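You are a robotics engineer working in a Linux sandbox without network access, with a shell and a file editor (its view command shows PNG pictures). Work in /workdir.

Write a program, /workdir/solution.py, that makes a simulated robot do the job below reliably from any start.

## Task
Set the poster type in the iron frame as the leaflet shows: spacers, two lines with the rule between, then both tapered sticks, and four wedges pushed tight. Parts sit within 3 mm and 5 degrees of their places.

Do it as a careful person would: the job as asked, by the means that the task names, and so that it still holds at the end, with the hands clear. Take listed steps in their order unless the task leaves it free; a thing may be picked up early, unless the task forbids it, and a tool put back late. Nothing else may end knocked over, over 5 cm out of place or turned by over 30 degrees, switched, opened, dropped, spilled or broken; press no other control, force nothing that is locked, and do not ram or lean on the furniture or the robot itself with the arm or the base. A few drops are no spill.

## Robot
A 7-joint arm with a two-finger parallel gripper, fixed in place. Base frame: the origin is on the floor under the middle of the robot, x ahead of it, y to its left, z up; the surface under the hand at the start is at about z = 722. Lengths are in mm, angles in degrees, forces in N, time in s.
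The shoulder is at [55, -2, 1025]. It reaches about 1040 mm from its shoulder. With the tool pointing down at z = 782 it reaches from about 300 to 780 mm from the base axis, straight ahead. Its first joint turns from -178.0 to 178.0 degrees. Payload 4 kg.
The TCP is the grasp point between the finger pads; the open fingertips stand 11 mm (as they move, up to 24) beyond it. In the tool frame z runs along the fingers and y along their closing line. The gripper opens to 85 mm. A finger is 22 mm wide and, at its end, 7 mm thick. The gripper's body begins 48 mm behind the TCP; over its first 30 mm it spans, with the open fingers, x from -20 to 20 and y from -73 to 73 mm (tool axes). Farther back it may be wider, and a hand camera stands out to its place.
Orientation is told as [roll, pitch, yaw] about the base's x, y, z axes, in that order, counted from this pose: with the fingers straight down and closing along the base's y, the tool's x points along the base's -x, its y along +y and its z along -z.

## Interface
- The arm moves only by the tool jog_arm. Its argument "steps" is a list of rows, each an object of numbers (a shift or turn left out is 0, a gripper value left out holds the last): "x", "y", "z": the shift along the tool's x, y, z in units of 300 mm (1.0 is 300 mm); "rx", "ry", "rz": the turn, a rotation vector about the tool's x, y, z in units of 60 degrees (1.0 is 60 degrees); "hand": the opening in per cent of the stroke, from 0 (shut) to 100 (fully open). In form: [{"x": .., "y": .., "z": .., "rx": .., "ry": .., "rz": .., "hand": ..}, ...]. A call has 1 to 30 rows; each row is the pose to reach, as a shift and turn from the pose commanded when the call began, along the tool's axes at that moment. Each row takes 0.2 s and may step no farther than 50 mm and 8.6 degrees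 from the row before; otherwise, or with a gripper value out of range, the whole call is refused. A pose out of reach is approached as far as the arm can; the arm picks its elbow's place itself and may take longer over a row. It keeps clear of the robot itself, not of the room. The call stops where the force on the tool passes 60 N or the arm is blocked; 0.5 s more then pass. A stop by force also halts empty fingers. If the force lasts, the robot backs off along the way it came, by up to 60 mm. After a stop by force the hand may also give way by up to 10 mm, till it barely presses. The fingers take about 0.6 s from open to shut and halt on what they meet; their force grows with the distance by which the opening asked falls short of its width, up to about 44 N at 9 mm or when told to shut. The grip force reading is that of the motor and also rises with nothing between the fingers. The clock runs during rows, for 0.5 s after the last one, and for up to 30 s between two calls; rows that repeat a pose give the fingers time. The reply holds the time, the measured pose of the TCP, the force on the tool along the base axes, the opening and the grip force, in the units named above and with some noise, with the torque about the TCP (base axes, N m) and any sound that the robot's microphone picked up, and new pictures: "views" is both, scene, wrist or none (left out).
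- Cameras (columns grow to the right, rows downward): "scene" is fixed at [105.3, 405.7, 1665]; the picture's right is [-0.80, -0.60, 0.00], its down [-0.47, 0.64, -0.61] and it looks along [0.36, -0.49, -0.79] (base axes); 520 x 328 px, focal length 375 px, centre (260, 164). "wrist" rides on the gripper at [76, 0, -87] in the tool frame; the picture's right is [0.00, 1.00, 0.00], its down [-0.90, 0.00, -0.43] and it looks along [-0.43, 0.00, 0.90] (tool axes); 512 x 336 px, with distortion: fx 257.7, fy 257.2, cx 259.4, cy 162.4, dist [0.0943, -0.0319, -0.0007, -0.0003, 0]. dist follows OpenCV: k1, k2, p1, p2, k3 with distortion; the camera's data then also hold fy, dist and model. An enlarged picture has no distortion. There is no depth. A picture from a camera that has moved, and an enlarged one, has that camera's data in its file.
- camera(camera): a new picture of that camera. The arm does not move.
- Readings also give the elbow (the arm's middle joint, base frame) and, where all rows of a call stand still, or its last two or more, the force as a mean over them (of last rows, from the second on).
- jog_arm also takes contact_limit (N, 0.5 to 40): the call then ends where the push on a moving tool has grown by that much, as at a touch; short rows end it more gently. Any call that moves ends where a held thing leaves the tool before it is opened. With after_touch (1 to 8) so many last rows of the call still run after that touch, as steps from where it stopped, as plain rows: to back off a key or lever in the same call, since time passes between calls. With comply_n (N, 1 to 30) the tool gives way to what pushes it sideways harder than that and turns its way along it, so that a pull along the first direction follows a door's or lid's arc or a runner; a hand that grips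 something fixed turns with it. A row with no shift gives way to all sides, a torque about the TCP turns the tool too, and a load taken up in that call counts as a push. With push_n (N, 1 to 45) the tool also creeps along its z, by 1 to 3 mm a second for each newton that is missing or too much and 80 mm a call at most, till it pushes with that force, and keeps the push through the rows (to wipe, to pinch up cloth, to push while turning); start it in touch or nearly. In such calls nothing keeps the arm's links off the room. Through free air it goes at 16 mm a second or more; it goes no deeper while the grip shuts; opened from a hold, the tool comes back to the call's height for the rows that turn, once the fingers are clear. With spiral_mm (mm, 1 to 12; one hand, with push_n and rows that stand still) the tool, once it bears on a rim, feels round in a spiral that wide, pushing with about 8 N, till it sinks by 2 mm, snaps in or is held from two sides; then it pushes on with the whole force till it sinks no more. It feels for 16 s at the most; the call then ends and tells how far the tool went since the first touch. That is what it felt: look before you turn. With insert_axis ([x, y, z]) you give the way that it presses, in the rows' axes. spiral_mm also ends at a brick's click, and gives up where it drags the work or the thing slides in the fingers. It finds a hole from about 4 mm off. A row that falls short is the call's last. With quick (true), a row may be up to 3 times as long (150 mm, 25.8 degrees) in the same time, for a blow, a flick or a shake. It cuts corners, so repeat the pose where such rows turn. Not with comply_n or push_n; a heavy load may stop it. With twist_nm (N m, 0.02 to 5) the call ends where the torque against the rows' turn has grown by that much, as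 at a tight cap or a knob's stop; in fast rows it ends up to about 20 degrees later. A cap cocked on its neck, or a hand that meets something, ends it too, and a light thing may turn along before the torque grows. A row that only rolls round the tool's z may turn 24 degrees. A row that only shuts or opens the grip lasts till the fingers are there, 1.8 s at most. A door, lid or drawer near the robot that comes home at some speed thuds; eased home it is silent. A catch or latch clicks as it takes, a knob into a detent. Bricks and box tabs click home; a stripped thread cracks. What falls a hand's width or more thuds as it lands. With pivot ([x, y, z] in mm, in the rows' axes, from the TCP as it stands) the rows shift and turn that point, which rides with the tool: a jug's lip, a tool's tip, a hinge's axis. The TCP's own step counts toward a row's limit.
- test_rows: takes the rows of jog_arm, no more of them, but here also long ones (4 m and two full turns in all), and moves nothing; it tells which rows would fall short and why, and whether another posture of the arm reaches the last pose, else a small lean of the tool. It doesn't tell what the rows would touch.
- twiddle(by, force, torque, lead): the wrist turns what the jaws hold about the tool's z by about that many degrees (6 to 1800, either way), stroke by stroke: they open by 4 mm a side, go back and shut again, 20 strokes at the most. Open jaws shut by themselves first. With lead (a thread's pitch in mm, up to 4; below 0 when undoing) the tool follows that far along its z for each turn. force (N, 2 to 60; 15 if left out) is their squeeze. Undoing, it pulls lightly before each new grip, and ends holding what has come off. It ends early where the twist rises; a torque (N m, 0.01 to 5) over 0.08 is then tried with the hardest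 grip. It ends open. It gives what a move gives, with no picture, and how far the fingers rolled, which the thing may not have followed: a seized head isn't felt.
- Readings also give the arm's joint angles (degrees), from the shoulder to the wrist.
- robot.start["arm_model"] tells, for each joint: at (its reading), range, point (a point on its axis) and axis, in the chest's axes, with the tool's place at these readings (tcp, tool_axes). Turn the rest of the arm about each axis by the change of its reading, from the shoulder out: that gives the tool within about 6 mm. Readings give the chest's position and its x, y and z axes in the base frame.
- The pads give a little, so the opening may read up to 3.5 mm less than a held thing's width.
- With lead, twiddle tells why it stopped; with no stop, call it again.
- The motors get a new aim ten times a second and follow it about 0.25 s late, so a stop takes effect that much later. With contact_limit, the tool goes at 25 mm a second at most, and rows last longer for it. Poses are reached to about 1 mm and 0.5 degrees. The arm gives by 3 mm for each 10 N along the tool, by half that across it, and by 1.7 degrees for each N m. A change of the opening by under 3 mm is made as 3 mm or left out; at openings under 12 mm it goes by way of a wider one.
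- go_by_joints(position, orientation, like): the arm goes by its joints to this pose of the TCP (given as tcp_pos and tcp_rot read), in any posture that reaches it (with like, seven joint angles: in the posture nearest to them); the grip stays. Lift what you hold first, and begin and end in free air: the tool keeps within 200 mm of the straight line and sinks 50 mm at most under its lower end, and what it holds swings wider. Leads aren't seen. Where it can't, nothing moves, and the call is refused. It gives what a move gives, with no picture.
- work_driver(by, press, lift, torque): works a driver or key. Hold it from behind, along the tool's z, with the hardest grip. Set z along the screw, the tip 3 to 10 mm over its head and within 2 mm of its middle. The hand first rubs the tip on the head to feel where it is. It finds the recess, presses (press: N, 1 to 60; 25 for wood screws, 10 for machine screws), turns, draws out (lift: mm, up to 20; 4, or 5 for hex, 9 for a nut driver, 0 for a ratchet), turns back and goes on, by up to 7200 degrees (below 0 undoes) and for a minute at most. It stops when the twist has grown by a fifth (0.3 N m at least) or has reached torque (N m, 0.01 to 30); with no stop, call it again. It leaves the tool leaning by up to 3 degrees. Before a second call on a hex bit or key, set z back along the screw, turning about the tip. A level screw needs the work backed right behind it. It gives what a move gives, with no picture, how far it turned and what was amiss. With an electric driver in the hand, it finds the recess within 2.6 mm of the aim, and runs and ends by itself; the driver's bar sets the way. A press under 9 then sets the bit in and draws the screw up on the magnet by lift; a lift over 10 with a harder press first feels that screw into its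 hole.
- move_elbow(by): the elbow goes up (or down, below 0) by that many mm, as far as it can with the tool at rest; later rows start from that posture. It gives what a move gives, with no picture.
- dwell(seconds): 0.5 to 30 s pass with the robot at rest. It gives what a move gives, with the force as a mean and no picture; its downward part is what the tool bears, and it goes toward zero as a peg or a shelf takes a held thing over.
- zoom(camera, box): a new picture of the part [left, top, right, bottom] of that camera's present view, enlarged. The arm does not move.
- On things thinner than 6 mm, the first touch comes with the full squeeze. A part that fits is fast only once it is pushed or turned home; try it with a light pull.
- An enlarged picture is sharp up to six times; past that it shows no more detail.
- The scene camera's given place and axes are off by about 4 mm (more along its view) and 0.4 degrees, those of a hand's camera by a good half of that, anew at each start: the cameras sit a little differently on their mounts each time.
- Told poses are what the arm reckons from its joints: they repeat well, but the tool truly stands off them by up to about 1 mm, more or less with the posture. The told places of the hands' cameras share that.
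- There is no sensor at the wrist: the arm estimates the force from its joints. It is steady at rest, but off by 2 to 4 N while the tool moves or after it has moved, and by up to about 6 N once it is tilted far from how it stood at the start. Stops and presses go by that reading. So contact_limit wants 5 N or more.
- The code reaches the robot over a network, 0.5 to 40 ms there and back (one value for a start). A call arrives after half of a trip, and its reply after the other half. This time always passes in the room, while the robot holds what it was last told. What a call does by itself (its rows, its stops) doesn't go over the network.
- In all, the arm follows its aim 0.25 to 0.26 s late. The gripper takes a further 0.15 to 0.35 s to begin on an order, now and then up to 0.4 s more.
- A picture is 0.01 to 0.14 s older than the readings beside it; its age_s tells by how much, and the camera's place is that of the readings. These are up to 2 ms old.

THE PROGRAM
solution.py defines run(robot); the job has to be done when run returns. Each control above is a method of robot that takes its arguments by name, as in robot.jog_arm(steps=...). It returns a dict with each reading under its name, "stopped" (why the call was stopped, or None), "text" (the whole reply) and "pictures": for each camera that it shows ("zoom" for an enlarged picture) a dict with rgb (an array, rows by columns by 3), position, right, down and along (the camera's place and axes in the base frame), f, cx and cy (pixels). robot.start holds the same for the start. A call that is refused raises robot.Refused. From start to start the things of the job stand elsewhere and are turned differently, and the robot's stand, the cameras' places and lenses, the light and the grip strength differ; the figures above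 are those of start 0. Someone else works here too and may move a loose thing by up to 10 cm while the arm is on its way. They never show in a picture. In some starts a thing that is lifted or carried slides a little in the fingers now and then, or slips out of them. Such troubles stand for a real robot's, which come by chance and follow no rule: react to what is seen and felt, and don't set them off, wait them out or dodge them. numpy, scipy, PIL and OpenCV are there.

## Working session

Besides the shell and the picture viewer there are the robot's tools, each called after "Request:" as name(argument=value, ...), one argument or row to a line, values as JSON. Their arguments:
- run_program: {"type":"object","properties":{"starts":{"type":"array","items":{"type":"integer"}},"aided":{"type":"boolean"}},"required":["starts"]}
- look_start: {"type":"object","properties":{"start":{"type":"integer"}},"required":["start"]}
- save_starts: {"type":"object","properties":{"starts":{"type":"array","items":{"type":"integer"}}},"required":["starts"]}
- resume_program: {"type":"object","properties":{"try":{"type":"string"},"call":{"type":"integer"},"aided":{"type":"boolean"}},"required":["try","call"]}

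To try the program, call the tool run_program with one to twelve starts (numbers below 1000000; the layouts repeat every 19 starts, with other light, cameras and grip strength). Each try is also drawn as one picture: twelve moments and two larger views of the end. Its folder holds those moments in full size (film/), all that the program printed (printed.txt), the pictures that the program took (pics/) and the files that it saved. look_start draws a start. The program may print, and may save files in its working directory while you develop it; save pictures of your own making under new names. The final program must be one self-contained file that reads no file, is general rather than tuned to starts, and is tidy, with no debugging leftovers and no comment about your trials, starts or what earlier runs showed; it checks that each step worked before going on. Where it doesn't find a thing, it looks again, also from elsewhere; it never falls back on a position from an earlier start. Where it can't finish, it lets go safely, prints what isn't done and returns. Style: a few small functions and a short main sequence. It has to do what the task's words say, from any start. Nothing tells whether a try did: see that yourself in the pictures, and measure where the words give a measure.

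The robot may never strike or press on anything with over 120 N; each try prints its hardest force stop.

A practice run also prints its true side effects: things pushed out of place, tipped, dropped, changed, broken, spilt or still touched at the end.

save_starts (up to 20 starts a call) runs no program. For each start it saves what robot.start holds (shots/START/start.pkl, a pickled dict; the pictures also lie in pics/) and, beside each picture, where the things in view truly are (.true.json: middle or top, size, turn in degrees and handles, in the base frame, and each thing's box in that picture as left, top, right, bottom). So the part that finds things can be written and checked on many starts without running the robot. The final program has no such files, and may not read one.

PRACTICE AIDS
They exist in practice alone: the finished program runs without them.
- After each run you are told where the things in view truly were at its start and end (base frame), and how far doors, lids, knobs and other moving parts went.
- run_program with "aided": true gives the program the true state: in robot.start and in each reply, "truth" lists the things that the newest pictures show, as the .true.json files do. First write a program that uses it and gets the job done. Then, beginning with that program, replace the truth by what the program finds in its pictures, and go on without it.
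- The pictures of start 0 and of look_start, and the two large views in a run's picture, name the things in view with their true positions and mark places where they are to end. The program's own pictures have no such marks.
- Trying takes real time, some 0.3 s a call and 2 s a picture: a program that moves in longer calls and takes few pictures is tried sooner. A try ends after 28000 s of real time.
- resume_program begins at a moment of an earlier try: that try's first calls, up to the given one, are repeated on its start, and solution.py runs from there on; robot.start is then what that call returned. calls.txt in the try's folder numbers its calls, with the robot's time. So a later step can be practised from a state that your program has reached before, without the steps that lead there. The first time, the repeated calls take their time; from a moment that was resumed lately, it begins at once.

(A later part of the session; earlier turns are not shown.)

```bash
cd /workdir && cut -c1-220 src/c_shapes.py && cat src/e_arm.py src/f_plan.py
```

```text
# ---------------------------------------------------------------- the things

class Shape:
    """What a thing looks like from above.

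    patches: (outlines, shade) pairs, painted in turn; channel: the mix of log red, green and blue that they refer to;
    faint: contrast in that channel that counts as noise; marks: outlines with the brighter side on their left.
    """

    def __init__(self, outline, height, patches, channel, faint, yaws, marks=(), plain=True):
        self.outline, self.height, self.patches = outline, height, patches
        self.channel, self.faint, self.yaws = channel, faint, yaws
        if outline is not None:
            self.corners = np.array([[x, y, z] for z in (0, height) for x, y in outline])
            self.faces = ConvexHull(self.corners).equations
        edges = [row + [1] for mark in marks for row in rim(mark, height)]
        edges += [row + [0] for z in (height, 0) if plain for row in rim(outline, z, 4.0, 14)]
        self.edges = np.array(edges)


def letter(width, face):
    glyph = [np.array([corner.split(',') for corner in loop.split()], float) for loop in face.split('/')]
    patches = [([box(width + 1, 51)], 0), (glyph, 1)]
    return Shape(box(width, 50), 23, patches, (1.2, 0, -0.3), 0.15, range(0, 360, 10), glyph, False)


def bar(length, wide, narrow, height, channel, faint):
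    outline = taper(length, wide, narrow)
    patches = [([taper(length + 16, wide + 16, narrow + 16)], 0), ([outline], 1)]
    return Shape(outline, height, patches, channel, faint, range(0, 180 if wide == narrow else 360, 3))


def wedge(wide):
    outline, arrow = taper(42, wide, wide - 6), np.array([[-8, -6], [-8, 6], [12, 0]])
    patches = [([taper(54, wide + 12, wide + 6)], 0.6), ([outline], 1), ([arrow], -0.2)]
    return Shape(outline, 19, patches, (-0.5, 1.5, -0.5), 0.05, range(0, 360, 10), [arrow])


SHAPES = {
    'long spacer': bar(167, 15, 15, 19, (1.2, 0, -0.4), 0.06),
    'short spacer': bar(108, 15, 15, 19, (1.2, 0, -0.4), 0.06),
    'rule': bar(152, 8, 8, 21, (-0.3, 1.3, -0.5), 0.05),
    'stick': bar(161, 30, 7, 19, (0.6, -1, 0.3), 0.04),
    'narrow wedge': wedge(21),
    'wide wedge': wedge(32),
    'Y': letter(40, '-9.3,-22.7 9.3,-22.7 9.3,-13 6.8,-13 6.8,-7 16.2,12.8 18.1,12.8 18.1,22.7 -.5,22.7 -.5,12.8 '
                    '1.2,12.8 -1.7,4.9 -4.9,12.8 -2.9,12.8 -2.9,22.7 -18.2,22.7 -18.2,12.8 -16.2,12.8 -7.1,-7 '
                    '-7.1,-13 -9.3,-13'),
    'A': letter(43, '-19.6,-22.7 .2,-22.7 .2,-13 -2.6,-13 -1.8,-8.7 4,-8.7 5,-13 2.3,-13 2.3,-22.7 19.7,-22.7 19.7,-13 '
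                    '17.9,-13 9.1,22.7 -9,22.7 -17.8,-13 -19.6,-13 / -1,-2 1.1,8 3.4,-2'),
    'L': letter(31, '-13.7,-22.7 13.7,-22.7 13.7,-13 11.6,-13 11.6,12.8 13.7,12.8 13.7,22.7 -5.1,22.7 -5.1,12.8 '
                    '-1,12.8 -1,-12.6 -4.6,-12.6 -4.6,-7.5 -13.7,-7.5'),
    'C': letter(38, '-17.3,-18.5 -11.5,-21.7 -3,-22.9 5.5,-21.7 11,-18.5 15.3,-12.5 17.2,-4.5 17.2,4.5 15.3,12.5 11,18.5 '
                    '5.5,21.7 -3,22.9 -11.5,21.7 -17.3,18.5 -17.3,4.3 -5.2,4.3 -4.9,10.5 -2,12.5 1.3,10.5 1.3,-10.5 '
                    '-2,-12.5 -4.9,-10.5 -5.2,-3.8 -17.3,-3.8'),
    'K': letter(36, '-16.2,-22.7 -4.9,-22.7 1,-4.8 2.5,-6.5 2.5,-13 .6,-13 .6,-22.7 16.2,-22.7 16.2,-13 14.2,-13 '
                    '14.2,12.8 16.2,12.8 16.2,22.7 .8,22.7 .8,12.8 2.6,12.8 2.6,6 -3.4,12.8 -.9,12.8 -.9,22.7 '
                    '-16.2,22.7 -16.2,12.8 -14.1,12.8 -7.4,5 -14.3,-13 -16.2,-13'),
    'N': letter(46, '-19,-22.7 -5.6,-22.7 7.8,3 7.8,-13 5.4,-13 5.4,-22.7 21.3,-22.7 21.3,-13 18.8,-13 18.8,12.8 '
                    '21.3,12.8 21.3,22.7 3.9,22.7 -7.9,0 -7.9,12.8 -5.6,12.8 -5.6,22.7 -21.3,22.7 -21.3,12.8 -19,12.8'),
    'I': letter(21, '-8.7,-22.7 8.7,-22.7 8.7,-13 6.5,-13 6.5,13 8.7,13 8.7,22.7 -8.7,22.7 -8.7,13 -6.5,13 -6.5,-13 '
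                    '-8.7,-13'),
    '&': letter(49, '-16.2,-21.8 -11.5,-19.2 -4,-22.2 7,-22.8 15.5,-20.7 20.7,-16.6 22.9,-9.5 20.7,-3.2 15,1 19.6,6 '
                    '20.8,12 17.7,18.6 11.5,21.7 3,23 -5.5,22.3 -14.1,18.9 -14.1,7.6 -2.5,7.6 -1,11.5 3,12.3 5.2,9.8 '
                    '3,6.7 -7.6,-1 -7.6,2.5 -21.6,2.5 -21.6,-6.8 -17.7,-8 -22.9,-12.8 / -2,-11.5 4.5,-6.3 7.2,-9 5,-12.3'),
}
RIVETS = np.array([[x, y, 13.5] for x in (-113, 113) for y in (-91, 91)])
RIVET = Shape(None, 0, None, None, None, None, [circle(4.5)], False)
FRAME = Shape(box(275, 228), 12, [([box(260, 215)], 1), ([box(242, 198)], 0), ([box(206, 162)], 1),
                                  ([circle(4.5, x, y) for x, y, _ in RIVETS], 1)], (0, 0.3, 0.7), 0.1, range(0, 180, 3))
LEAFLET = Shape(box(420, 200) + [0, 100], 270, [([box(480, 28)], 0), ([box(420, 14) + [0, 7]], 1)],
                (-1, 0, 1), 0.05, range(-25, 26), (), False)
LEAFLET.faces = ConvexHull([[x, y, z] for x in (-210, 210) for y, z in ((0, 0), (90, 280), (200, 0))]).equations
LEAFLET.height = 0
STONE = Shape(box(275, 228), 24, None, None, None, None)
WALLS = [Shape(outline, 12, None, None, None, None)
         for side in (-1, 1) for outline in (box(242, 16) + [0, 91 * side], box(16, 198) + [113 * side, 0])]
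STRIPS = ('long spacer', 'short spacer', 'rule')

# ---------------------------------------------------------------- the arm

class Mishap(Exception):
    """A step did not work."""


TOOL = np.diag([-1.0, 1, -1, 1])
WRIST = 309.5
HAND_BALLS = np.array([[0, -48, 55, 28], [0, 48, 55, 28], [0, 0, 110, 48], [0, 0, 170, 48], [0, 0, 240, 52],
                       [0, 0, 310, 58], [-88, 0, 100, 28], [-55, -25, 165, 28], [-55, 25, 165, 28], [48, 0, 115, 28]])


def tip(opening):
    """How far the fingertips stand beyond the TCP."""
    return 11 + 57.15 * (np.sqrt(1 - (opening / 114.3 - 0.1028) ** 2) - 0.767)


def finger_points(opening):
    return np.array([[x, side * (opening / 2 + share * thick), up - tip(opening)]
                     for x in np.linspace(-11, 11, 5) for side in (-1, 1) for share in (0, 0.5, 1)
                     for up, thick in ((0, 7), (7, 11), (12, 12.5), (24, 12.5), (36, 16))])


class Arm:
    def __init__(self, robot):
        self.robot = robot
        self.shoulder = robot.start['chest position'] + np.multiply(robot.start['arm_model']['point'][0], [1, 1, 0])
        self.note(robot.start)
        self.mount = between(self.hand, told_place(robot.start['pictures']['wrist']))

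    def note(self, reply):
        self.reply, self.width = reply, reply['width']
        self.hand = pose(*reply['tcp_pos'], *reply['tcp_rot'][::-1])

    def bearing(self, point):
        return np.degrees(np.arctan2(point[1] - self.shoulder[1], point[0] - self.shoulder[0]))

    def twist(self, hand):
        """The hand's yaw against the arm; the last joint's stop lies at 0 and 360."""
        return (numbers(hand)[3] - self.bearing(hand[:3, 3])) % 360

    def reaches(self, hand):
        wrist = hand[:3, 3] + WRIST * hand[:3, 2] - self.shoulder
        spare = 10 + np.degrees(np.arccos(min(hand[2, 2], 1)))
        return np.linalg.norm(wrist) < 726 and np.hypot(*wrist[:2]) > 235 and spare < self.twist(hand) < 360 - spare

    def leaned(self, hand):
        """The pose, leaned outward as far as it takes to be in reach."""
        bearing = self.bearing(hand[:3, 3])
        for lean in range(0, 45, 5):
            result = pose(*hand[:3, 3], bearing, -lean) @ pose(yaw=numbers(hand)[3] - bearing)
            if np.linalg.norm(result[:3, 3] + WRIST * result[:3, 2] - self.shoulder) < 715:
                break
        return result

    def follow(self, path, opening=None, **options):
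        """Runs through the poses; tells whether the call was stopped."""
        rows = []
        for place in path:
            step = between(self.hand @ TOOL, place @ TOOL)
            values = np.r_[step[:3, 3] / 300, Rotation.from_matrix(step[:3, :3]).as_rotvec(degrees=True) / 60]
            rows.append(dict(zip(('x', 'y', 'z', 'rx', 'ry', 'rz'), values.tolist())))
            if opening is not None:
                rows[-1]['hand'] = float(np.clip(opening / 0.85, 0, 100))
        self.note(self.robot.jog_arm(steps=rows, **options))
        return bool(self.reply['stopped'])

    def line(self, start, target, step):
        """Poses on a straight line to the target that keep the last joint off its stop."""
        first, last = [np.r_[hand[:3, 3], self.twist(hand), numbers(hand)[4:]] for hand in (start, target)]
        count = int(max(np.linalg.norm((last - first)[:3]) / step, 1) + 0.999)
        while True:
            rows = np.linspace(first, last, count + 1)
            rows[:, 3] += np.degrees(np.unwrap(np.radians(self.bearing(rows.T))))
            if np.linalg.norm(np.diff(rows[:, 3:], axis=0), axis=1).max() < 7.5:
                return list(poses(rows[1:]))
            count += 1

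    def glide(self, target, opening=None, step=40):
        """Moves through free air."""
        while True:
            path = self.line(self.hand, target, step)
            if self.follow(path[:20] if len(path) > 20 else path + [target] * 2, opening):
                raise Mishap('the arm met something on its way')
            if len(path) <= 20:
                break
        if np.linalg.norm(self.hand[:3, 3] - target[:3, 3]) > 6:
            raise Mishap('the arm fell short')

    def settle(self, target):
        """Takes out what a long move has left over."""
        if np.linalg.norm(self.hand[:3, 3] - target[:3, 3]) > 0.4:
            self.follow([target] * 2)

    def arrive(self, target, opening=None):
        self.glide(target, opening)
        self.settle(target)

    def feel(self, target, force=6):
        """Moves slowly until the target or a touch; tells whether it touched."""
        step = max(3, np.linalg.norm(self.hand[:3, 3] - target[:3, 3]) / 26)
        return self.follow(self.line(self.hand, target, step) + [target] * 2, contact_limit=force)

    def fingers(self, opening):
        self.follow([self.hand] * 3, opening)

    def unwind(self, target):
        """Goes to a high pose by the joints, ending with the elbow up."""
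        like = [self.bearing(target[:3, 3]), 20, 0, 90, 0, 70, self.twist(target) - 180]
        self.note(self.robot.go_by_joints(position=target[:3, 3].tolist(), orientation=numbers(target)[:2:-1].tolist(),
                                          like=[float(angle) for angle in like]))
        self.fingers(85)

    def look(self, camera='wrist'):
        data = self.robot.camera(camera=camera)['pictures'][camera]
        return Picture(data, self.hand, self.mount) if camera == 'wrist' else Picture(data)


# ---------------------------------------------------------------- the leaflet's layout

# In the frame's axes: from the middle of its floor, x to the right and y away from the robot.
LEFT, RIGHT, AWAY, NEAR = np.array([[-1.0, 0, 0], [1, 0, 0], [0, 1, 0], [0, -1, 0]])
UP = np.array([0, 0, 1.0])
SLANT = np.degrees(np.arctan2(11.5, 161))


@dataclass
class Slot:
    kind: str
    home: np.ndarray    # where the part ends
    entry: np.ndarray   # where it is let down, with room for the fingers
    grip: np.ndarray    # the middle of the fingertips, in the part's axes
    touch: np.ndarray   # the way to its neighbour, felt while it is held
    push: np.ndarray    # the way it is pushed home
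    tips: float         # the height of the fingertips in that push


def spot(right, down, yaw=0):
    """A pose measured from the frame's far left corner."""
    return pose(right - 105, 83 - down, 0, yaw)


def shifted(place, shift):
    return pose(*shift) @ place


def line_slots(letters, down):
    slots, right = [], 15
    for kind in letters:
        width = np.ptp(SHAPES[kind].outline[:, 0])
        home = spot(right + width / 2, down)
        slots.append(Slot(kind, home, shifted(home, (6, -16)), pose(max(0, 15 - width / 2), 0, 7), LEFT, AWAY, 13.5))
        right += width
    return slots


def bar_slot(kind, home, touch, push):
    return Slot(kind, home, shifted(home, -6 * touch - 17 * push), pose(z=6), touch, push, 2)


def stick_slot(corner, side):
    """corner: where the wide end meets the type, with x along the type; side: 1 if the frame is toward +y, else -1."""
    home = corner @ pose(yaw=-side * SLANT) @ pose(80.5, side * 15)
    entry = corner @ pose(0.3, side * 40, 0, side * SLANT) @ pose(80.5, -side * 15)
    return Slot('stick', home, entry, pose(-8, 0, 13), None, -side * corner[:3, 1], 13.5)


def wedge_slot(kind, corner, side, along):
    half = np.ptp(SHAPES[kind].outline[:, 1]) / 2 - 1.5
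    home = corner @ pose(along, side * (43 - half), 0, 180 + side * -SLANT)
    entry = shifted(home, 11 * corner[:3, 0] + 2 * side * corner[:3, 1])
    return Slot(kind, home, entry, pose(0, -side * (15.5 - half), 13, 90), -side * corner[:3, 1], -corner[:3, 0], 13.5)


SIDE, FOOT = (spot(167, 2, -90), 1), (spot(2, 123, 0), -1)
SLOTS = [bar_slot('long spacer', spot(83.5, 7.5), LEFT, AWAY), bar_slot('short spacer', spot(7.5, 69, 90), AWAY, LEFT),
         *line_slots('YALC', 40), bar_slot('rule', spot(91, 69), LEFT, AWAY), *line_slots('KNI&', 98),
         stick_slot(*SIDE), stick_slot(*FOOT),
         wedge_slot('narrow wedge', *SIDE, 42.5), wedge_slot('narrow wedge', *FOOT, 42.5),
         wedge_slot('wide wedge', *SIDE, 116), wedge_slot('wide wedge', *FOOT, 116)]
LOCKS = [(*SIDE, 11, 13, 15), (*FOOT, 12, 14, 16)]  # corner, side and the slots of its stick, narrow and wide wedge
```

```bash
cd /workdir && cat src/g_job.py
```

```text
# ---------------------------------------------------------------- finding things

STONE_HEIGHT = 24
CARRY = 72  # the TCP's height over the frame's floor on its ways
SEARCH_ORDER = ['stick', 'wide wedge', 'narrow wedge', '&', 'N', 'K', 'C', 'A', 'Y', 'L', 'I',
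                'rule', 'long spacer', 'short spacer']


class Shop:
    """The arm, and what is known of the things on the table."""

    def __init__(self, robot):
        self.arm = Arm(robot)
        self.frame = self.leaflet = None
        self.loose = []     # (kind, pose)
        self.placed = {}    # index of the slot: pose
        self.load = None    # the grip in which a part is held

    def on_table(self, x=0, y=0, yaw=0):
        return self.frame @ pose(x, y, -STONE_HEIGHT, yaw)

    def fixtures(self):
        return ([(STONE, self.on_table()), (LEAFLET, self.leaflet)] + [(wall, self.frame) for wall in WALLS]
                + [(SHAPES[SLOTS[index].kind], place) for index, place in self.placed.items()])

    def obstacles(self, but):
        return self.fixtures() + [(SHAPES[kind], place) for kind, place in self.loose
                                  if np.linalg.norm(place[:3, 3] - but[:3, 3]) > 12]

    def raised(self, hand):
        return shifted(hand, UP * (self.frame[2, 3] + CARRY - hand[2, 3]))


def find_frame(arm):
    """The frame's rough pose: found by the scene camera, confirmed by the hand's."""
    floor = pose(300, 0, 722 + STONE_HEIGHT)
    for aside in (None, -60, 110):
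        if aside is not None:
            arm.unwind(pose(*arm.shoulder, aside) @ pose(380, 0, 30, 180))
        score, frame = match([arm.look('scene')], FRAME, floor, (1200, 1400), 5.0)[0]
        if score < 0.55:
            continue
        if frame[:3, 1] @ (frame[:3, 3] - arm.shoulder) < 0:
            frame = frame @ pose(yaw=180)
        arm.unwind(frame @ pose(0, -20, 280, 270))
        score, frame = match([arm.look()], FRAME, frame, (120, 120), 1.5, range(-8, 9))[0]
        if score > 0.6:
            return frame
    raise Mishap('the frame was not found')


def feel_floor(arm, frame):
    arm.glide(frame @ pose(0, 0, tip(0) + 14, 270), 0)
    if not arm.feel(shifted(arm.hand, -24 * UP)):
        raise Mishap("the frame's floor was not felt")
    return shifted(frame, UP * (arm.hand[2, 3] - tip(0) - frame[2, 3]))


def rivets_in(picture, frame, doubt):
    """(picture, rivet, where it seems to be) for each rivet that shows."""
    fits = [(rivet, *fit(picture, RIVET, pose(*point), (doubt, doubt)))
            for rivet, point in enumerate(apply(frame, RIVETS)) if picture.worth(point) > 0.1]
    return [(picture, rivet, place[:3, 3]) for rivet, score, place in fits if score > 0.5]


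def measure_frame(shop):
    """Finds the frame exactly, and the hand camera's true mount with it, from the rivets seen from three sides."""
    arm = shop.arm
    frame = feel_floor(arm, find_frame(arm))
    pictures = []
    for yaw, side in ((180, 113), (270, 91), (360, 113)):
        for back, height in ((30 + side, 84), (30 - side, 84), (55 - side, 220)):
            arm.glide(frame @ pose(yaw=yaw) @ pose(back, 0, height), 85)
            pictures.append(arm.look())
    for doubt in (10, 4):
        sightings = [sighting for picture in pictures for sighting in rivets_in(picture, frame, doubt)]
        arm.mount, frame, error = calibrate(sightings, arm.mount, frame)
        for picture in pictures:
            picture.place = picture.hand @ arm.mount
    if len(sightings) < 12 or error > 1:
        raise Mishap("the frame's rivets were not measured")
    shop.frame = frame


def recognise(pictures, kind, centre, size, taken=(), count=1):
    """Poses of the things of a kind that stand within `size` around `centre`, the surest first."""
    shape, found = SHAPES[kind], []
    length = np.ptp(shape.outline)
    for likeness, place in match(pictures, shape, centre, size, count=count, taken=taken):
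        picture = max(pictures, key=lambda p: p.worth(apply(place, shape.corners)).mean())
        turns = (0, 180) if kind == 'N' else (0,)
        doubt = (2 + length / 20, 4, 0, 250 / length)
        contrast, place = max((fit(picture, shape, place @ pose(yaw=turn), doubt) for turn in turns), key=lambda f: f[0])
        found.append((likeness + contrast, place))
    return [place for score, place in sorted(found, key=lambda f: -f[0]) if score > (1.25 if len(kind) == 1 else 1.05)]


def survey(shop, side):
    """Looks over the whole table, toward the right (side 0) or the left (side 1), for all that is not yet placed."""
    arm, pictures = shop.arm, []
    stations = np.linspace(-470, 370, 7) + 50 * side
    for x in stations if between(shop.frame, arm.hand)[0, 3] < 0 else stations[::-1]:
        hand = arm.leaned(shop.frame @ pose(x - 50 * side, 20 - 50 * side, 250, 180 * side))
        arm.glide(hand, 85)
        pictures.append(arm.look())
    score, leaflet = match(pictures, LEAFLET, shop.on_table(0, 200), (400, 160))[0]
    if score > 0.6:
        shop.leaflet = leaflet
    if shop.leaflet is None:
        raise Mishap('the leaflet was not found')
    wanted = [slot.kind for index, slot in enumerate(SLOTS) if index not in shop.placed]
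    shop.loose, taken = [], shop.fixtures()
    for kind in sorted(set(wanted), key=SEARCH_ORDER.index):
        for place in recognise(pictures, kind, shop.on_table(-40, 40), (1140, 600), taken, wanted.count(kind) + 2):
            if clearance(place[None, :3, 3], taken) > 6 and [k for k, _ in shop.loose].count(kind) < wanted.count(kind):
                shop.loose.append((kind, place))
                taken.append((SHAPES[kind], place))


# ---------------------------------------------------------------- taking parts

def leaflet_room(shop, path, balls=HAND_BALLS):
    return (clearance(apply(np.array(path), balls[:, :3]), [(LEAFLET, shop.leaflet)]) - balls[:, 3]).min()


def in_front(shop, hand):
    """The pose drawn back to in front of the leaflet, with the same twist."""
    point = hand[:3, 3] - shop.frame[:3, 1] * max(0, between(shop.frame, hand)[1, 3] - 10)
    return pose(*point, shop.arm.twist(hand) + shop.arm.bearing(point), *numbers(hand)[4:])


def travel(shop, target, opening=None):
    """Goes over the things to the target, round the leaflet where it is in the way."""
    arm = shop.arm
    balls = np.r_[HAND_BALLS, [[-60, 0, -20, 30], [60, 0, -20, 30]]]
    leave, enter = in_front(shop, arm.hand), in_front(shop, target)
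    for route in ([target], [leave, target], [enter, target], [leave, enter, target]):
        path = [hand for start, end in zip([arm.hand] + route, route) for hand in arm.line(start, end, 20)]
        if leaflet_room(shop, path, balls) > 15:
            break
    for stop in route:
        arm.glide(stop, opening)


@dataclass
class Grip:
    hand: np.ndarray
    held: np.ndarray  # the part's pose in the hand
    width: float
    opening: float
    final: bool       # the part can go from this grip into its slot


def width_at(shape, grip):
    """The width of a part between fingers that stand at `grip`."""
    if abs(grip[0, 0]) < 0.5:
        return np.ptp(shape.outline[:, 0])
    return 2 * np.interp(grip[0, 3] - 11, *shape.outline[[3, 2]].T)


def hover(shop, hand):
    return hand @ pose(z=(shop.frame[2, 3] + CARRY - hand[2, 3]) / hand[2, 2])


def flips(kind):
    return (0, 180) if kind in STRIPS + ('I',) else (0,)


def grip_choices(shop, slot):
    """(cost, fingertips' pose in the part's axes, final) for the ways to take a part; the cheapest first."""
    shape, choices = SHAPES[slot.kind], []
    for flip, turn in itertools.product(flips(slot.kind), (0, 180)):
        twist = shop.arm.twist(shop.frame @ slot.entry @ slot.grip @ pose(yaw=turn))
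        if 12 < twist < 348:
            choices.append((abs(twist - 180) / 60, pose(yaw=flip) @ slot.grip @ pose(yaw=turn), True))
    long = np.ptp(shape.outline) > 60
    for x, yaw in itertools.product((0, -30, 30) if long else (0,), range(0, 360, 180 if long else 90)):
        choices.append((26 + abs(x) / 4, pose(x, 0, 13.5, yaw), False))
        for pitch in range(-50, 51, 5):
            low = 4 + 11 * abs(np.sin(np.radians(pitch)))
            choices.append((20 + abs(pitch) / 3 + abs(x) / 4, pose(x, 0, low, yaw, pitch), False))
    return sorted(choices, key=lambda choice: choice[0])


def choose_grip(shop, slot, place):
    """The cost and the best grip for a part that stands at `place`."""
    arm, obstacles, best = shop.arm, shop.obstacles(but=place), (np.inf, None)
    for cost, tips, final in grip_choices(shop, slot):
        width = width_at(SHAPES[slot.kind], tips)
        hand = place @ tips @ pose(z=tip(width))
        above = hover(shop, hand)
        if cost > best[0] or not all(map(arm.reaches, (hand, above, shop.raised(hand)))):
            continue
        ways = [hand, above] + arm.line(shop.raised(hand), in_front(shop, shop.raised(hand)), 20)
        room = min(leaflet_room(shop, ways), (apply(hand, HAND_BALLS[:, :3])[:, 2] - HAND_BALLS[:, 3]).min() - place[2, 3] - 20)
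        for spare in (14, 7):
            gap = clearance(apply(hand, finger_points(width + spare)), obstacles).min()
            total = cost + abs(arm.twist(hand) - 180) / 60 + (spare < 10) * 3 + 12 * max(0, 3 - gap) + 4 * max(0, 12 - room)
            if total < best[0] and gap > -4 and room > -5:
                best = total, Grip(hand, between(hand, place), width, width + spare, final)
    return best


def approach(shop, slot):
    """Goes over a part for the slot and measures it from close by; gives the grip for it."""
    plans = [(*choose_grip(shop, slot, place), index) for index, (kind, place) in enumerate(shop.loose) if kind == slot.kind]
    _, grip, index = min(plans, key=lambda plan: plan[0], default=(0, None, 0))
    for _ in range(3):
        if grip is None:
            break
        above = hover(shop, grip.hand)
        travel(shop, above, 85)
        found = recognise([shop.arm.look()], slot.kind, shop.loose[index][1], (50, 50))
        if not found:
            break
        shop.loose[index] = slot.kind, found[0]
        grip = choose_grip(shop, slot, found[0])[1]
        if grip and np.abs(numbers(between(above, hover(shop, grip.hand)))).max() < 12:
            del shop.loose[index]
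            return grip
    raise Mishap('it was not found where it can be taken')


def take(shop, slot):
    """Lifts a part for the slot."""
    arm, grip = shop.arm, approach(shop, slot)
    arm.arrive(grip.hand @ pose(z=24 / grip.hand[2, 2]), grip.opening)
    if arm.feel(grip.hand):
        raise Mishap('a finger met something')
    arm.fingers(0)
    if not -5 < arm.width - grip.width < 2:
        arm.fingers(grip.opening)
        raise Mishap('the grip missed')
    grip.held[[0, 2], 3] += between(arm.hand, grip.hand)[[0, 2], 3]
    shop.load = grip
    arm.glide(shop.raised(arm.hand), step=20)


def holds(shop):
    return shop.load is not None and shop.arm.width > shop.load.width - 5


def check_hold(shop, kind):
    """Measures whether and how far the part has slid in the fingers."""
    arm, held = shop.arm, shop.load.held
    if not holds(shop):
        raise Mishap('it slipped out')
    picture, axes = arm.look(), abs(held[:3, :3])
    still = fit(picture, SHAPES[kind], arm.hand @ held, (0.7, 0.7, 0.7, 0.7))
    slid = fit(picture, SHAPES[kind], arm.hand @ held, (*(6, 1, 5) @ axes, 1.5, *6 * axes[1, 1::-1]))
    if slid[0] > still[0] + 0.06:
        shop.load.held = between(arm.hand, slid[1])
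    return still[0], slid[0], numbers(between(arm.hand, slid[1])) - numbers(held)


def let_go(shop, spare):
    arm = shop.arm
    arm.fingers(shop.load.width + spare)
    shop.load = None
    arm.glide(shop.raised(arm.hand), step=20)


def free_spots(shop, slot):
    """Poses on the table where the part that is held can be set down and taken again for its slot."""
    arm, grip, options = shop.arm, shop.load, []
    obstacles = shop.obstacles(but=arm.hand)
    body = np.r_[np.array(rim(SHAPES[slot.kind].outline, 10, 10))[:, :3],
                 apply(np.linalg.inv(grip.held), finger_points(grip.width + 12))]
    for x, y, yaw in itertools.product(range(-460, 461, 30), range(-190, 91, 30), range(0, 360, 30)):
        place = shop.on_table(x, y, yaw)
        hand = place @ np.linalg.inv(grip.held)
        if arm.reaches(hand) and arm.reaches(shop.raised(hand)):
            gap = clearance(apply(place, body), obstacles).min()
            way = np.linalg.norm(hand[:2, 3] - arm.hand[:2, 3])
            options.append((way / 20 + abs(arm.twist(hand) - 180) / 20 - min(gap, 35), place))
    for _, place in sorted(options, key=lambda option: option[0]):
        cost, regrip = choose_grip(shop, slot, place)
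        if cost < 9 and np.linalg.norm(regrip.hand[:2, 3] - arm.shoulder[:2]) < 660:
            yield place


def put_aside(shop, slot):
    """Sets the part down on a free spot nearby."""
    arm, tried = shop.arm, []
    for place in free_spots(shop, slot):
        if any(np.linalg.norm(place[:3, 3] - other[:3, 3]) < 100 for other in tried):
            continue
        hand = place @ np.linalg.inv(shop.load.held)
        travel(shop, shop.raised(hand))
        arm.glide(shifted(hand, 30 * UP))
        if not arm.feel(shifted(hand, -0.5 * UP)) or arm.hand[2, 3] < hand[2, 3] + 13:
            shop.loose.append((slot.kind, place))
            return let_go(shop, 12)
        tried.append(place)
        arm.glide(shop.raised(hand), step=20)
    raise Mishap('there was no free spot to set it down')


# ---------------------------------------------------------------- setting parts

def level(place):
    return pose(*numbers(place)[:4])


def let_down(shop, slot):
    """Lowers the part at its entry till it hangs just over the floor, or over the frame's wall if it is a wedge."""
    arm, grip, entry = shop.arm, shop.load, shop.frame @ slot.entry
    grip.held = min((grip.held @ pose(yaw=flip) for flip in flips(slot.kind)), key=lambda held: (
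        np.linalg.norm(np.linalg.inv(held)[:2, 3] - slot.grip[:2, 3]) > 3, abs(arm.twist(entry @ np.linalg.inv(held)) - 180)))
    travel(shop, shop.raised(level(entry @ np.linalg.inv(grip.held))))
    check_hold(shop, slot.kind)
    height = 14.5 if 'wedge' in slot.kind else 2.5
    for nudge in (0, 2, -2, 4, -4):
        hand = level(entry @ np.linalg.inv(grip.held)) @ pose(nudge)
        arm.arrive(shifted(hand, 28 * UP))
        if not arm.feel(shifted(hand, height * UP)):
            return hand[2, 3]
        if arm.hand[2, 3] < hand[2, 3] + 9:
            arm.glide(shifted(arm.hand, 2.5 * UP))
            return hand[2, 3]
    raise Mishap('it met something on its way down')


def put_in(shop, slot):
    """Sets the part into the frame beside its neighbour; gives its pose there."""
    arm, axes = shop.arm, shop.frame[:3, :3]
    floor = let_down(shop, slot)
    if slot.touch is not None:
        arm.feel(shifted(arm.hand, 14 * axes @ slot.touch))
    if arm.feel(shifted(arm.hand, (floor - 0.5 - arm.hand[2, 3]) * UP)) and arm.hand[2, 3] > floor + 9:
        raise Mishap('it did not reach the floor')
    if 'wedge' in slot.kind:
        missing = (shop.frame @ slot.home - arm.hand @ shop.load.held)[:3, 3] @ axes @ slot.push
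        arm.feel(shifted(arm.hand, (missing - 1) * axes @ slot.push))
    if not holds(shop):
        raise Mishap('it slipped out')
    place = level(arm.hand @ shop.load.held)
    place[2, 3] = shop.frame[2, 3]
    let_go(shop, 4.5)
    return place


def rear(kind, place, ahead):
    """How far behind its middle a part meets the shut fingers."""
    points = np.array(rim(SHAPES[kind].outline, 0, 1))[:, :3] @ place[:3, :3].T
    return -(points @ ahead)[abs(points @ np.cross(UP, ahead)) < 7].min()


def front(arm, ahead):
    """Where the edge of the shut fingertips stands along the way ahead."""
    return apply(arm.hand, [[0, 0, 3 - tip(0)]])[0] @ ahead + 11


def get_behind(shop, index, ahead):
    arm, slot, place = shop.arm, SLOTS[index], shop.placed[index]
    point = place[:3, 3] - (rear(slot.kind, place, ahead) + 13.5) * ahead + (slot.tips + tip(0)) * UP
    start = min((pose(*point, np.degrees(np.arctan2(ahead[1], ahead[0])) + turn) for turn in (0, 180)),
                key=lambda hand: abs(arm.twist(hand) - 180))
    travel(shop, shop.raised(start), 0)
    arm.arrive(shifted(start, (26 - slot.tips) * UP))
    if arm.feel(start):
        raise Mishap('the fingers found no room behind it')


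def withdraw(shop, shift):
    shop.arm.follow([shifted(shop.arm.hand, shift)] * 2)
    shop.arm.glide(shop.raised(shop.arm.hand), step=20)


def push(shop, index, way):
    """Pushes a part with the edge of the shut fingers till it is stopped, and notes where that was."""
    arm, kind = shop.arm, SLOTS[index].kind
    ahead, home = shop.frame[:3, :3] @ way, shop.frame @ SLOTS[index].home
    goal = home[:3, 3] @ ahead - rear(kind, home, ahead)
    get_behind(shop, index, ahead)
    arm.feel(shifted(arm.hand, (goal - front(arm, ahead) + 14) * ahead))
    offset = (shop.placed[index] - home)[:3, 3]
    shop.placed[index] = shifted(home, offset + (front(arm, ahead) - goal - offset @ ahead) * ahead)
    withdraw(shop, -2.5 * ahead)


def inspect(shop, view=pose(0, 15, 170, 270), indices=None):
    """Measures the parts in the frame anew; strips only along their length, as they are felt across it."""
    travel(shop, shop.frame @ view, 85)
    picture, scores = shop.arm.look(), []
    for index in indices or list(shop.placed):
        kind = SLOTS[index].kind
        score, shop.placed[index] = fit(picture, SHAPES[kind], shop.placed[index], (3,) if kind in STRIPS else (3, 3, 0, 3))
        scores.append(score)
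    return np.array(scores) * 100


def miss(shop, index):
    """The shift from a part to its place, in the frame's axes."""
    return (SLOTS[index].home - between(shop.frame, shop.placed[index]))[:3, 3]


def seat(shop, index):
    """Pushes a part home till it is seen to be there."""
    slot = SLOTS[index]
    ways = [way for way in (slot.push, slot.touch) if way is not None]
    for _ in range(4):
        way = max(ways, key=lambda way: miss(shop, index) @ way)
        if miss(shop, index) @ way < 1.5:
            return
        push(shop, index, way)
        inspect(shop)
    raise Mishap('it does not go home')


def set_part(shop, index):
    slot = SLOTS[index]
    if index not in shop.placed:
        take(shop, slot)
        if not shop.load.final:
            put_aside(shop, slot)
            take(shop, slot)
        shop.placed[index] = put_in(shop, slot)
    if 'wedge' in slot.kind:
        inspect(shop)
    else:
        seat(shop, index)


# ---------------------------------------------------------------- locking up

def pinch(shop, corner, side):
    """Pushes the narrow wedge tight with one finger while the other keeps the stick from sliding along with it."""
    arm, first, last = shop.arm, 3.4, 62.4
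    hand = min((shop.frame @ corner @ pose((first + last) / 2, side * 34.3, 13.2 + tip(last - first), turn) for turn in (90, 270)),
               key=lambda hand: abs(arm.twist(hand) - 180))
    travel(shop, shop.raised(hand), last - first + 16)
    arm.arrive(shifted(hand, 12 * UP))
    if arm.feel(hand):
        raise Mishap('the fingers found no room at the wedge')
    arm.settle(hand)
    arm.fingers(last - first)
    arm.fingers(last - first + 8)
    arm.glide(shop.raised(hand), step=20)


def drive(shop, index):
    """Pushes a wedge on, a little harder each time, till it is as far in as its place allows."""
    arm, slot, lead = shop.arm, SLOTS[index], 0
    ahead, home = shop.frame[:3, :3] @ slot.push, shop.frame @ slot.home
    goal = home[:3, 3] @ ahead - rear(slot.kind, home, ahead) + 2
    get_behind(shop, index, ahead)
    while front(arm, ahead) < goal - 0.2 and -np.dot(arm.reply['wrist_force'], ahead) < 28 and lead < 40:
        step = min(goal - front(arm, ahead) + 0.4, 3)
        arm.follow([shifted(arm.hand, step * ahead)] * 2)
        lead += step
    withdraw(shop, -lead * ahead)


def tighten(shop):
    for corner, side, *parts in LOCKS:
        pinch(shop, corner, side)
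        inspect(shop, corner @ pose(65, side * 25, 110), parts)
    for corner, side, *parts in LOCKS:
        drive(shop, parts[2])
        inspect(shop, corner @ pose(65, side * 25, 110), parts)
    inspect(shop)


# ---------------------------------------------------------------- the job

def recover(shop, slot, attempt):
    """Frees the hand after a mishap and looks again for what is still to be set."""
    shop.arm.glide(shop.raised(shop.arm.hand), step=20)
    if holds(shop):
        put_aside(shop, slot)
    shop.load = None
    inspect(shop)
    survey(shop, (attempt + 1) % 2)


def run(robot):
    shop = Shop(robot)
    measure_frame(shop)
    survey(shop, 0)
    for index, slot in enumerate(SLOTS):
        for attempt in range(3):
            try:
                set_part(shop, index)
                break
            except Mishap as mishap:
                print(f'{slot.kind}: {mishap}')
                recover(shop, slot, attempt)
        else:
            return
    tighten(shop)
```

```bash
cd /workdir && cat src/z_debug.py common.py mont.py && ls runs && cat runs/013_start41/log.txt | tail -70
```

```text
# ======== development logging (not part of the final program)
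import pickle as _pk, traceback as _tb, time as _tm
np.set_printoptions(suppress=True, precision=1, linewidth=250)
_LOG = []; _PICS = []; _S = {'n': 0, 'stack': [], 'shop': None}
def _log(*a): _LOG.append('  ' * len(_S['stack']) + ' '.join(str(x) for x in a))
def _fr(p):
    sh = _S['shop']
    return numbers(between(sh.frame, p) if sh is not None and sh.frame is not None else p)
def _show(x):
    if isinstance(x, np.ndarray) and x.shape == (4, 4): return str(_fr(x))
    if isinstance(x, Slot): return x.kind
    if isinstance(x, Grip): return f'Grip({_fr(x.hand)} held={numbers(x.held)} w={x.width:.1f} o={x.opening:.0f} {x.final})'
    if isinstance(x, (list, tuple)): return '[' + ','.join(_show(y) for y in x[:6]) + ']'
    if isinstance(x, (float, np.floating)): return '%.2f' % x
    if isinstance(x, (str, int, np.ndarray, bool)) or x is None: return str(x)
    return ''
def _trace(name, args=True):
    if name not in globals(): return
    f = globals()[name]
    def g(*a, **k):
        if a and isinstance(a[0], Shop): _S['shop'] = a[0]
        _log('>', name, *[_show(x) for x in a if args]); _S['stack'].append(name)
        try: r = f(*a, **k)
        except Exception as e:
            _S['stack'].pop(); _log('!', name, repr(e)); raise
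        _S['stack'].pop()
        if r is not None: _log('<', name, _show(r))
        if name == 'inspect': _log('  miss', *[f'{SLOTS[i].kind[:4]}{np.r_[-miss(a[0], i)[:2], numbers(between(a[0].frame @ SLOTS[i].home, a[0].placed[i]))[3]]}' for i in a[0].placed])
        if name == 'survey': _log('  loose', *[f'{k_}{_fr(p)[[0,1,3]]}' for k_, p in a[0].loose], 'leaflet', _fr(a[0].leaflet))
        if name == 'push': _log('  felt', miss(a[0], a[1])[:2])
        return r
    globals()[name] = g
for _n in 'find_frame feel_floor measure_frame survey approach take check_hold put_aside put_in push inspect set_part tighten recover seat pinch drive'.split(): _trace(_n)
_trace('calibrate', False)
class _Spy:
    def __init__(s, robot): s._r = robot; s.start = robot.start; s.Refused = robot.Refused
    def __getattr__(s, name):
        def call(**k):
            r = getattr(s._r, name)(**k); _S['n'] += 1
            h = pose(*r['tcp_pos'], *r['tcp_rot'][::-1]) if 'tcp_pos' in r else None
            if name == 'camera':
                sh = _S['shop']
                _PICS.append(dict(n=_S['n'], stack=list(_S['stack']), data=r['pictures'][k['camera']], truth=r.get('truth'), hand=_S.get('h'), load=sh and sh.load and sh.load.held.copy(), placed=sh and dict(sh.placed),
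                                  loose=sh and list(sh.loose), leaflet=sh and sh.leaflet, frame=sh and sh.frame, mount=sh and sh.arm.mount))
                _log(f"#{_S['n']} pic {len(_PICS) - 1}")
            else:
                _S['h'] = h
                extra = [f'{a}={b}' for a, b in r.items() if a.startswith('out of') or 'sound' in a or 'heard' in a]
                _log(f"#{_S['n']} t={r['clock']:.0f} {name[:4]}{len(k.get('steps', []))} {k.get('contact_limit', '')}", _fr(h), 'F', r.get('mean force', r['wrist_force']),
                     'w', r['width'], r['grasp_force'], 'j3', r['joint angles'][2], 'j7', r['joint angles'][6], 'e', int(r['elbow'][2]), (r['stopped'] or '').replace('the force on the tool changed by as much as was asked', 'TOUCH@').split('@')[0], *extra)
            return r
        return call
_run = run
def run(robot):
    t0 = _tm.time()
    try: _run(_Spy(robot))
    except Exception: print(_tb.format_exc()[-700:])
    sh = _S['shop']
    print('calls', _S['n'], 'pics', len(_PICS), 'real', int(_tm.time() - t0))
    open('log.txt', 'w').write('\n'.join(_LOG))
    _pk.dump(dict(pics=_PICS, frame=sh.frame, placed=sh.placed, loose=sh.loose, leaflet=sh.leaflet, mount=sh.arm.mount), open('keep.pkl', 'wb'))
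import pickle,time,sys,glob
from sol import *
from mont import mont
np.set_printoptions(suppress=True,precision=2,linewidth=200)
KIND={'brass rule':'rule','tapered stick':'stick','ampersand block':'&'}
def kind(n): return KIND.get(n) or (n.split()[1].upper() if n.startswith('letter') else n)
def tpose(q): return pose(q['centre'][0],q['centre'][1],q['foot_top_z'][0],q['yaw'])
def draw(p,shape,place,im=None,col=(0,255,255),scale=1):
    if im is None: im=cv2.resize(np.clip(p.image,0,255).astype('u1'),None,fx=scale,fy=scale)
    for u in p.pixels(apply(place,shape.edges[shape.edges[:,2]>0,:3])): cv2.circle(im,(int((u[0]+.5)*scale),int((u[1]+.5)*scale)),0,col,-1)
    return im
def alltruth(d):
    T=[]
    for t,r in [('',d['start'])]+d['keep']:
        for q in r.get('truth',[]):
            k=kind(q['name'])
            if k in SHAPES and not any(k==a and np.linalg.norm(b[:2,3]-q['centre'][:2])<3 for a,b in T): T.append((k,tpose(q)))
    return T
def load(run): return pickle.load(open(f'runs/{run}/keep.pkl','rb'))
def pic_of(d,i): p=d['pics'][i]; return Picture(p['data'],p['hand'],d['mount'])
class FakeArm(Arm):
    def __init__(s,hand=None): s.shoulder=np.array([60.,0,1024.7]); s.hand=hand
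def shop_of(d,i):
    p=d['pics'][i]; sh=Shop.__new__(Shop); sh.arm=FakeArm(p['hand']); sh.frame=d['frame']; sh.leaflet=p['leaflet'] if p['leaflet'] is not None else d['leaflet']
    sh.loose=list(p['loose']); sh.placed=dict(p['placed']); sh.load=None; return sh
import sys
from PIL import Image
def mont(files,out,cols=2,scale=1.0):
    ims=[Image.open(f).convert('RGB') if isinstance(f,str) else Image.fromarray(f) for f in files]
    w=max(m.width for m in ims); h=max(m.height for m in ims)
    rows=(len(ims)+cols-1)//cols
    W=Image.new('RGB',(w*cols,h*rows))
    for i,m in enumerate(ims): W.paste(m,((i%cols)*w,(i//cols)*h))
    if scale!=1: W=W.resize((int(W.width*scale),int(W.height*scale)),Image.LANCZOS)
    W.save(out)
if __name__=='__main__':
    mont(sys.argv[4:],sys.argv[1],int(sys.argv[2]),float(sys.argv[3]))
002_start1
003_start0
004_start0
005_start0
006_start0
007_start0
009_start0
009_start10
009_start11
009_start15
009_start2
009_start20
009_start22
009_start27
009_start33
009_start5
009_start6
009_start7
010_start0
011_start5
012_start5
013_start38
013_start41
013_start52
013_start54
  < put_in [  14.8  -68.3    0.  -175.7    0.     0. ]
  > inspect 
    #450 t=782 jog_6  [ -0.1  14.6 169.3 -90.3   0.1   0.1] F [0.16, 1.12, 0.26] w 85.2 0.0 j3 14.1 j7 2.7 e 1360 
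    #451 pic 70
  < inspect [71.8 50.2 74.9 75.6 77.6 78.8 35.1 70.2 75.  75.8 75.  50.  47.9 63.2 57.  57.8 63.4]
    miss long[-0.3 -0.2  0. ] shor[ 0.2 -0.3  0. ] Y[-0.   0.  -0.2] A[-0.   0.3 -0.2] L[-0.2  0.2  0. ] C[-0.   0.1  0.3] rule[ 0.3 -0.1  0. ] K[0.3 0.2 0.4] N[ 0.1  0.1 -0.1] I[-0.   0.1  0.3] &[ 0.2  0.  -0.1] stic[-0.1  2.2 -0.3] stic[-2.   0.5  0.5] narr[-0.5 -2.7 -1.7] narr[1.2 0.7 0. ] wide[-0.7 -2.5 -0.8] wide[ 1.3  0.7 -0.3]
> tighten 
  > pinch  [ -16.2 -461.1 -745.8  -45.     0.     0. ] 1
    #452 t=787 jog_15  [  96.5   48.6   72.2 -179.9    0.2    0.2] F [-0.08, 1.17, -0.41] w 74.7 0.0 j3 34.9 j7 -62.6 e 1284 
    #453 t=788 jog_3  [  96.2   47.7   44.4 -179.9   -0.1   -0.1] F [0.46, 0.11, -0.5] w 75.3 0.0 j3 33.5 j7 -61.3 e 1272 
    #454 t=789 jog_2  [  96.2   47.8   44.5 -179.9   -0.1   -0.1] F [0.3, -0.2, 0.3] w 75.3 0.1 j3 33.5 j7 -61.3 e 1272 
    #455 t=791 jog_7 6 [ 96.2  48.3  32.4 179.6   0.2   0.2] F [0.39, 0.71, 0.03] w 74.7 0.0 j3 33.3 j7 -61.9 e 1266 
    #456 t=792 jog_3  [ 96.2  48.2  32.7 179.6   0.2   0.3] F [0.31, 0.68, 0.44] w 61.7 4.9 j3 33.3 j7 -62.0 e 1266 
    #457 t=794 jog_3  [ 96.7  48.8  32.8 179.6   0.2   0.3] F [0.41, 1.31, -0.12] w 67.3 0.1 j3 33.3 j7 -62.0 e 1264 
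    #458 t=795 jog_4  [  96.2   48.3   72.  -179.9   -0.1   -0.1] F [-1.81, 1.0, -0.82] w 67.3 0.0 j3 34.1 j7 -62.5 e 1286 
  > inspect  [  47.5 -489.4 -635.8  -45.     0.     0. ] [11,13,15]
    #459 t=798 jog_14  [ 86.9  15.6 109.7 -90.1   0.1   0.1] F [-0.06, 0.17, -0.18] w 85.2 0.0 j3 12.4 j7 12.5 e 1340 
    #460 pic 71
  < inspect [55.6 69.  62.9]
    miss long[-0.3 -0.2  0. ] shor[ 0.2 -0.3  0. ] Y[-0.   0.  -0.2] A[-0.   0.3 -0.2] L[-0.2  0.2  0. ] C[-0.   0.1  0.3] rule[ 0.3 -0.1  0. ] K[0.3 0.2 0.4] N[ 0.1  0.1 -0.1] I[-0.   0.1  0.3] &[ 0.2  0.  -0.1] stic[ 0.3  0.2 -0. ] stic[-2.   0.5  0.5] narr[ 0.1  0.5 -0.4] narr[1.2 0.7 0. ] wide[ 0.  -3.2 -0.1] wide[ 1.3  0.7 -0.3]
  > pinch  [ -47.3 -663.4 -745.8   45.     0.     0. ] -1
    #461 t=801 jog_7  [-70.4 -74.9  72.4 -89.9   0.2  -0.1] F [0.89, -0.22, -1.22] w 75.3 0.2 j3 12.1 j7 -3.8 e 1362 
    #462 t=802 jog_3  [-69.7 -74.3  44.  -89.9  -0.2   0.3] F [-0.28, 0.02, -1.16] w 75.3 0.0 j3 11.3 j7 -3.5 e 1347 
    #463 t=803 jog_2  [-69.8 -74.5  44.7 -89.9  -0.2  -0.4] F [-0.4, 0.3, -1.1] w 75.3 0.1 j3 10.7 j7 -2.7 e 1348 
    #464 t=805 jog_7 6 [-70.1 -74.3  32.3 -89.9   0.2  -0.1] F [-0.25, 1.26, 0.06] w 75.3 0.1 j3 10.6 j7 -3.0 e 1341 
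    #465 t=806 jog_3  [-70.2 -74.1  32.6 -90.2   0.2   0. ] F [-0.45, 1.61, 0.52] w 61.1 4.0 j3 10.7 j7 -3.3 e 1341 
    #466 t=808 jog_3  [-70.1 -74.1  32.6 -90.2   0.2  -0.1] F [-0.55, 1.6, 0.15] w 67.6 0.0 j3 10.7 j7 -3.3 e 1341 
    #467 t=809 jog_4  [-70.2 -74.3  72.  -89.7   0.    0.2] F [-0.14, -0.03, -0.22] w 67.6 0.1 j3 13.3 j7 -3.2 e 1361 
  > inspect  [  16.3 -635.1 -635.8   45.     0.     0. ] [12,14,16]
    #468 t=812 jog_14  [-37.9 -64.9 110.4  -0.2   0.    0.1] F [-0.34, 1.79, -0.84] w 85.2 0.0 j3 -11.9 j7 72.3 e 1375 
    #469 pic 72
  < inspect [57.1 69.2 64.6]
    miss long[-0.3 -0.2  0. ] shor[ 0.2 -0.3  0. ] Y[-0.   0.  -0.2] A[-0.   0.3 -0.2] L[-0.2  0.2  0. ] C[-0.   0.1  0.3] rule[ 0.3 -0.1  0. ] K[0.3 0.2 0.4] N[ 0.1  0.1 -0.1] I[-0.   0.1  0.3] &[ 0.2  0.  -0.1] stic[ 0.3  0.2 -0. ] stic[-0.3 -0.2 -0. ] narr[ 0.1  0.5 -0.4] narr[-1.1 -0.   0.1] wide[ 0.  -3.2 -0.1] wide[ 1.6 -0.2  0. ]
  > drive  15
    #470 t=816 jog_15  [ 90.2 -73.6  71.4 -90.1  -0.2   0. ] F [0.88, 0.72, -0.16] w 0.0 20.0 j3 12.2 j7 16.4 e 1363 
    #471 t=817 jog_3  [ 90.4 -73.4  50.1 -90.1  -0.2   0. ] F [-0.36, 0.32, -1.52] w 0.0 20.1 j3 11.4 j7 16.9 e 1354 
    #472 t=819 jog_7 6 [ 90.4 -72.7  37.6 -90.1   0.4   0. ] F [0.72, 0.12, -0.88] w 0.0 20.1 j3 10.7 j7 17.4 e 1349 
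    #473 t=820 jog_2  [ 90.4 -70.   37.6 -90.    0.4   0. ] F [1.3, -0.2, 0.0] w 0.0 19.9 j3 10.8 j7 17.3 e 1348 
    #474 t=821 jog_2  [ 90.7 -67.   37.8 -90.1   0.4   0. ] F [-1.1, -0.4, 0.1] w 0.0 19.6 j3 10.8 j7 17.2 e 1347 
    #475 t=822 jog_2  [ 90.7 -66.3  37.8 -90.1   0.3   0. ] F [-2.3, -1.1, 0.0] w 0.0 20.1 j3 10.8 j7 17.1 e 1346 
    #476 t=823 jog_2  [ 90.7 -64.7  37.9 -90.1   0.4   0. ] F [-1.8, -0.7, -0.4] w 0.0 19.8 j3 10.8 j7 17.1 e 1346 
    #477 t=824 jog_2  [ 90.2 -72.6  37.8 -90.    0.5   0. ] F [0.6, 0.5, -1.2] w 0.0 20.1 j3 10.6 j7 17.3 e 1349 
    #478 t=825 jog_4  [ 90.4 -72.7  71.8 -90.    0.5   0. ] F [-0.09, 1.54, -1.58] w 0.0 20.3 j3 11.6 j7 16.2 e 1366 
  > inspect  [  47.5 -489.4 -635.8  -45.     0.     0. ] [11,13,15]
    #479 t=826 jog_5  [ 86.6  15.9 109.8 -90.1  -0.2   0. ] F [0.35, 1.13, -1.01] w 85.2 0.1 j3 13.6 j7 13.4 e 1339 
    #480 pic 73
  < inspect [55.6 69.5 60.8]
    miss long[-0.3 -0.2  0. ] shor[ 0.2 -0.3  0. ] Y[-0.   0.  -0.2] A[-0.   0.3 -0.2] L[-0.2  0.2  0. ] C[-0.   0.1  0.3] rule[ 0.3 -0.1  0. ] K[0.3 0.2 0.4] N[ 0.1  0.1 -0.1] I[-0.   0.1  0.3] &[ 0.2  0.  -0.1] stic[ 0.2  2.2 -0.1] stic[-0.3 -0.2 -0. ] narr[ 0.   0.8 -0.7] narr[-1.1 -0.   0.1] wide[0.2 2.2 0.5] wide[ 1.6 -0.2  0. ]
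  > drive  16
    #481 t=830 jog_15  [  50.5  -68.8   71.8 -179.7    0.     0.1] F [-0.36, 1.36, -0.44] w 0.0 19.9 j3 36.0 j7 -60.0 e 1347 
    #482 t=831 jog_3  [ 49.8 -68.8  49.7 179.8   0.    0.1] F [-0.44, 1.07, -1.03] w 0.0 19.7 j3 34.3 j7 -58.9 e 1336 
    #483 t=833 jog_7 6 [ 49.6 -68.6  37.5 179.8   0.    0. ] F [-0.94, 0.71, -0.48] w 0.0 19.6 j3 33.2 j7 -58.1 e 1329 
    #484 t=834 jog_2  [  46.   -68.5   37.8 -179.7    0.     0. ] F [-0.3, 0.3, -0.3] w 0.0 19.8 j3 33.1 j7 -58.2 e 1329 
    #485 t=835 jog_2  [  43.9  -68.7   37.8 -179.7    0.1    0.1] F [1.2, -2.4, -0.6] w 0.0 20.0 j3 33.2 j7 -58.6 e 1329 
    #486 t=836 jog_2  [  43.8  -68.5   37.9 -179.7    0.2    0. ] F [1.9, -2.8, -0.4] w 0.0 19.7 j3 33.2 j7 -58.6 e 1329 
    #487 t=837 jog_2  [  43.7  -68.5   37.9 -179.7    0.2    0. ] F [1.8, -2.7, -0.3] w 0.0 19.8 j3 33.2 j7 -58.7 e 1329 
    #488 t=838 jog_2  [  43.3  -68.5   38.  -179.7    0.3    0. ] F [2.8, -4.1, -0.2] w 0.0 20.3 j3 33.3 j7 -58.9 e 1330 
    #489 t=839 jog_2  [  49.1  -68.6   38.  -179.7    0.     0. ] F [0.2, 0.9, -0.2] w 0.0 19.7 j3 33.0 j7 -57.9 e 1331 
    #490 t=840 jog_4  [  49.4  -68.8   71.9 -179.7    0.     0. ] F [0.11, -0.84, -1.05] w 0.0 20.3 j3 35.5 j7 -60.4 e 1347 
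  > inspect  [  16.3 -635.1 -635.8   45.     0.     0. ] [12,14,16]
    #491 t=845 jog_20  [-23.3 -64.7 103.9 -29.9   0.    0.2] F [0.6, 1.3, -0.9] w 85.2 0.1 j3 -3.6 j7 49.7 e 1376 
    #492 t=846 jog_6  [-37.6 -65.2 109.6  -0.3   0.1   0.1] F [0.76, 0.45, -0.75] w 85.2 0.0 j3 -12.5 j7 72.0 e 1375 
    #493 pic 74
  < inspect [58.2 69.3 64.7]
    miss long[-0.3 -0.2  0. ] shor[ 0.2 -0.3  0. ] Y[-0.   0.  -0.2] A[-0.   0.3 -0.2] L[-0.2  0.2  0. ] C[-0.   0.1  0.3] rule[ 0.3 -0.1  0. ] K[0.3 0.2 0.4] N[ 0.1  0.1 -0.1] I[-0.   0.1  0.3] &[ 0.2  0.  -0.1] stic[ 0.2  2.2 -0.1] stic[-0.6 -0.2  0. ] narr[ 0.   0.8 -0.7] narr[-1.1  0.   0.4] wide[0.2 2.2 0.5] wide[-1.7 -0.2 -0.1]
  > inspect 
    #494 t=850 jog_15  [ -0.4  15.2 169.8 -89.9  -0.1   0.2] F [0.45, 0.06, -2.1] w 85.2 0.1 j3 11.3 j7 1.6 e 1359 
    #495 pic 75
  < inspect [73.6 50.5 75.5 76.5 78.2 79.2 36.5 70.5 75.3 76.2 75.5 49.6 48.1 63.2 57.5 58.7 63.8]
    miss long[ 0.3 -0.2  0. ] shor[0.2 0.  0. ] Y[ 0.4 -0.  -0.5] A[ 0.3  0.1 -0.2] L[ 0.4 -0.1  0.1] C[ 0.4 -0.1 -0. ] rule[ 0.8 -0.1  0. ] K[0.6 0.  0.1] N[ 0.4 -0.1 -0.1] I[ 0.4 -0.2 -0. ] &[ 0.5 -0.1  0.3] stic[ 0.4  1.9 -0.2] stic[-0.1  0.2  0.3] narr[ 0.3  0.2 -1.1] narr[-0.8 -0.1 -0.4] wide[ 0.5  2.8 -0.5] wide[-1.5 -0.2 -0.4]
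```

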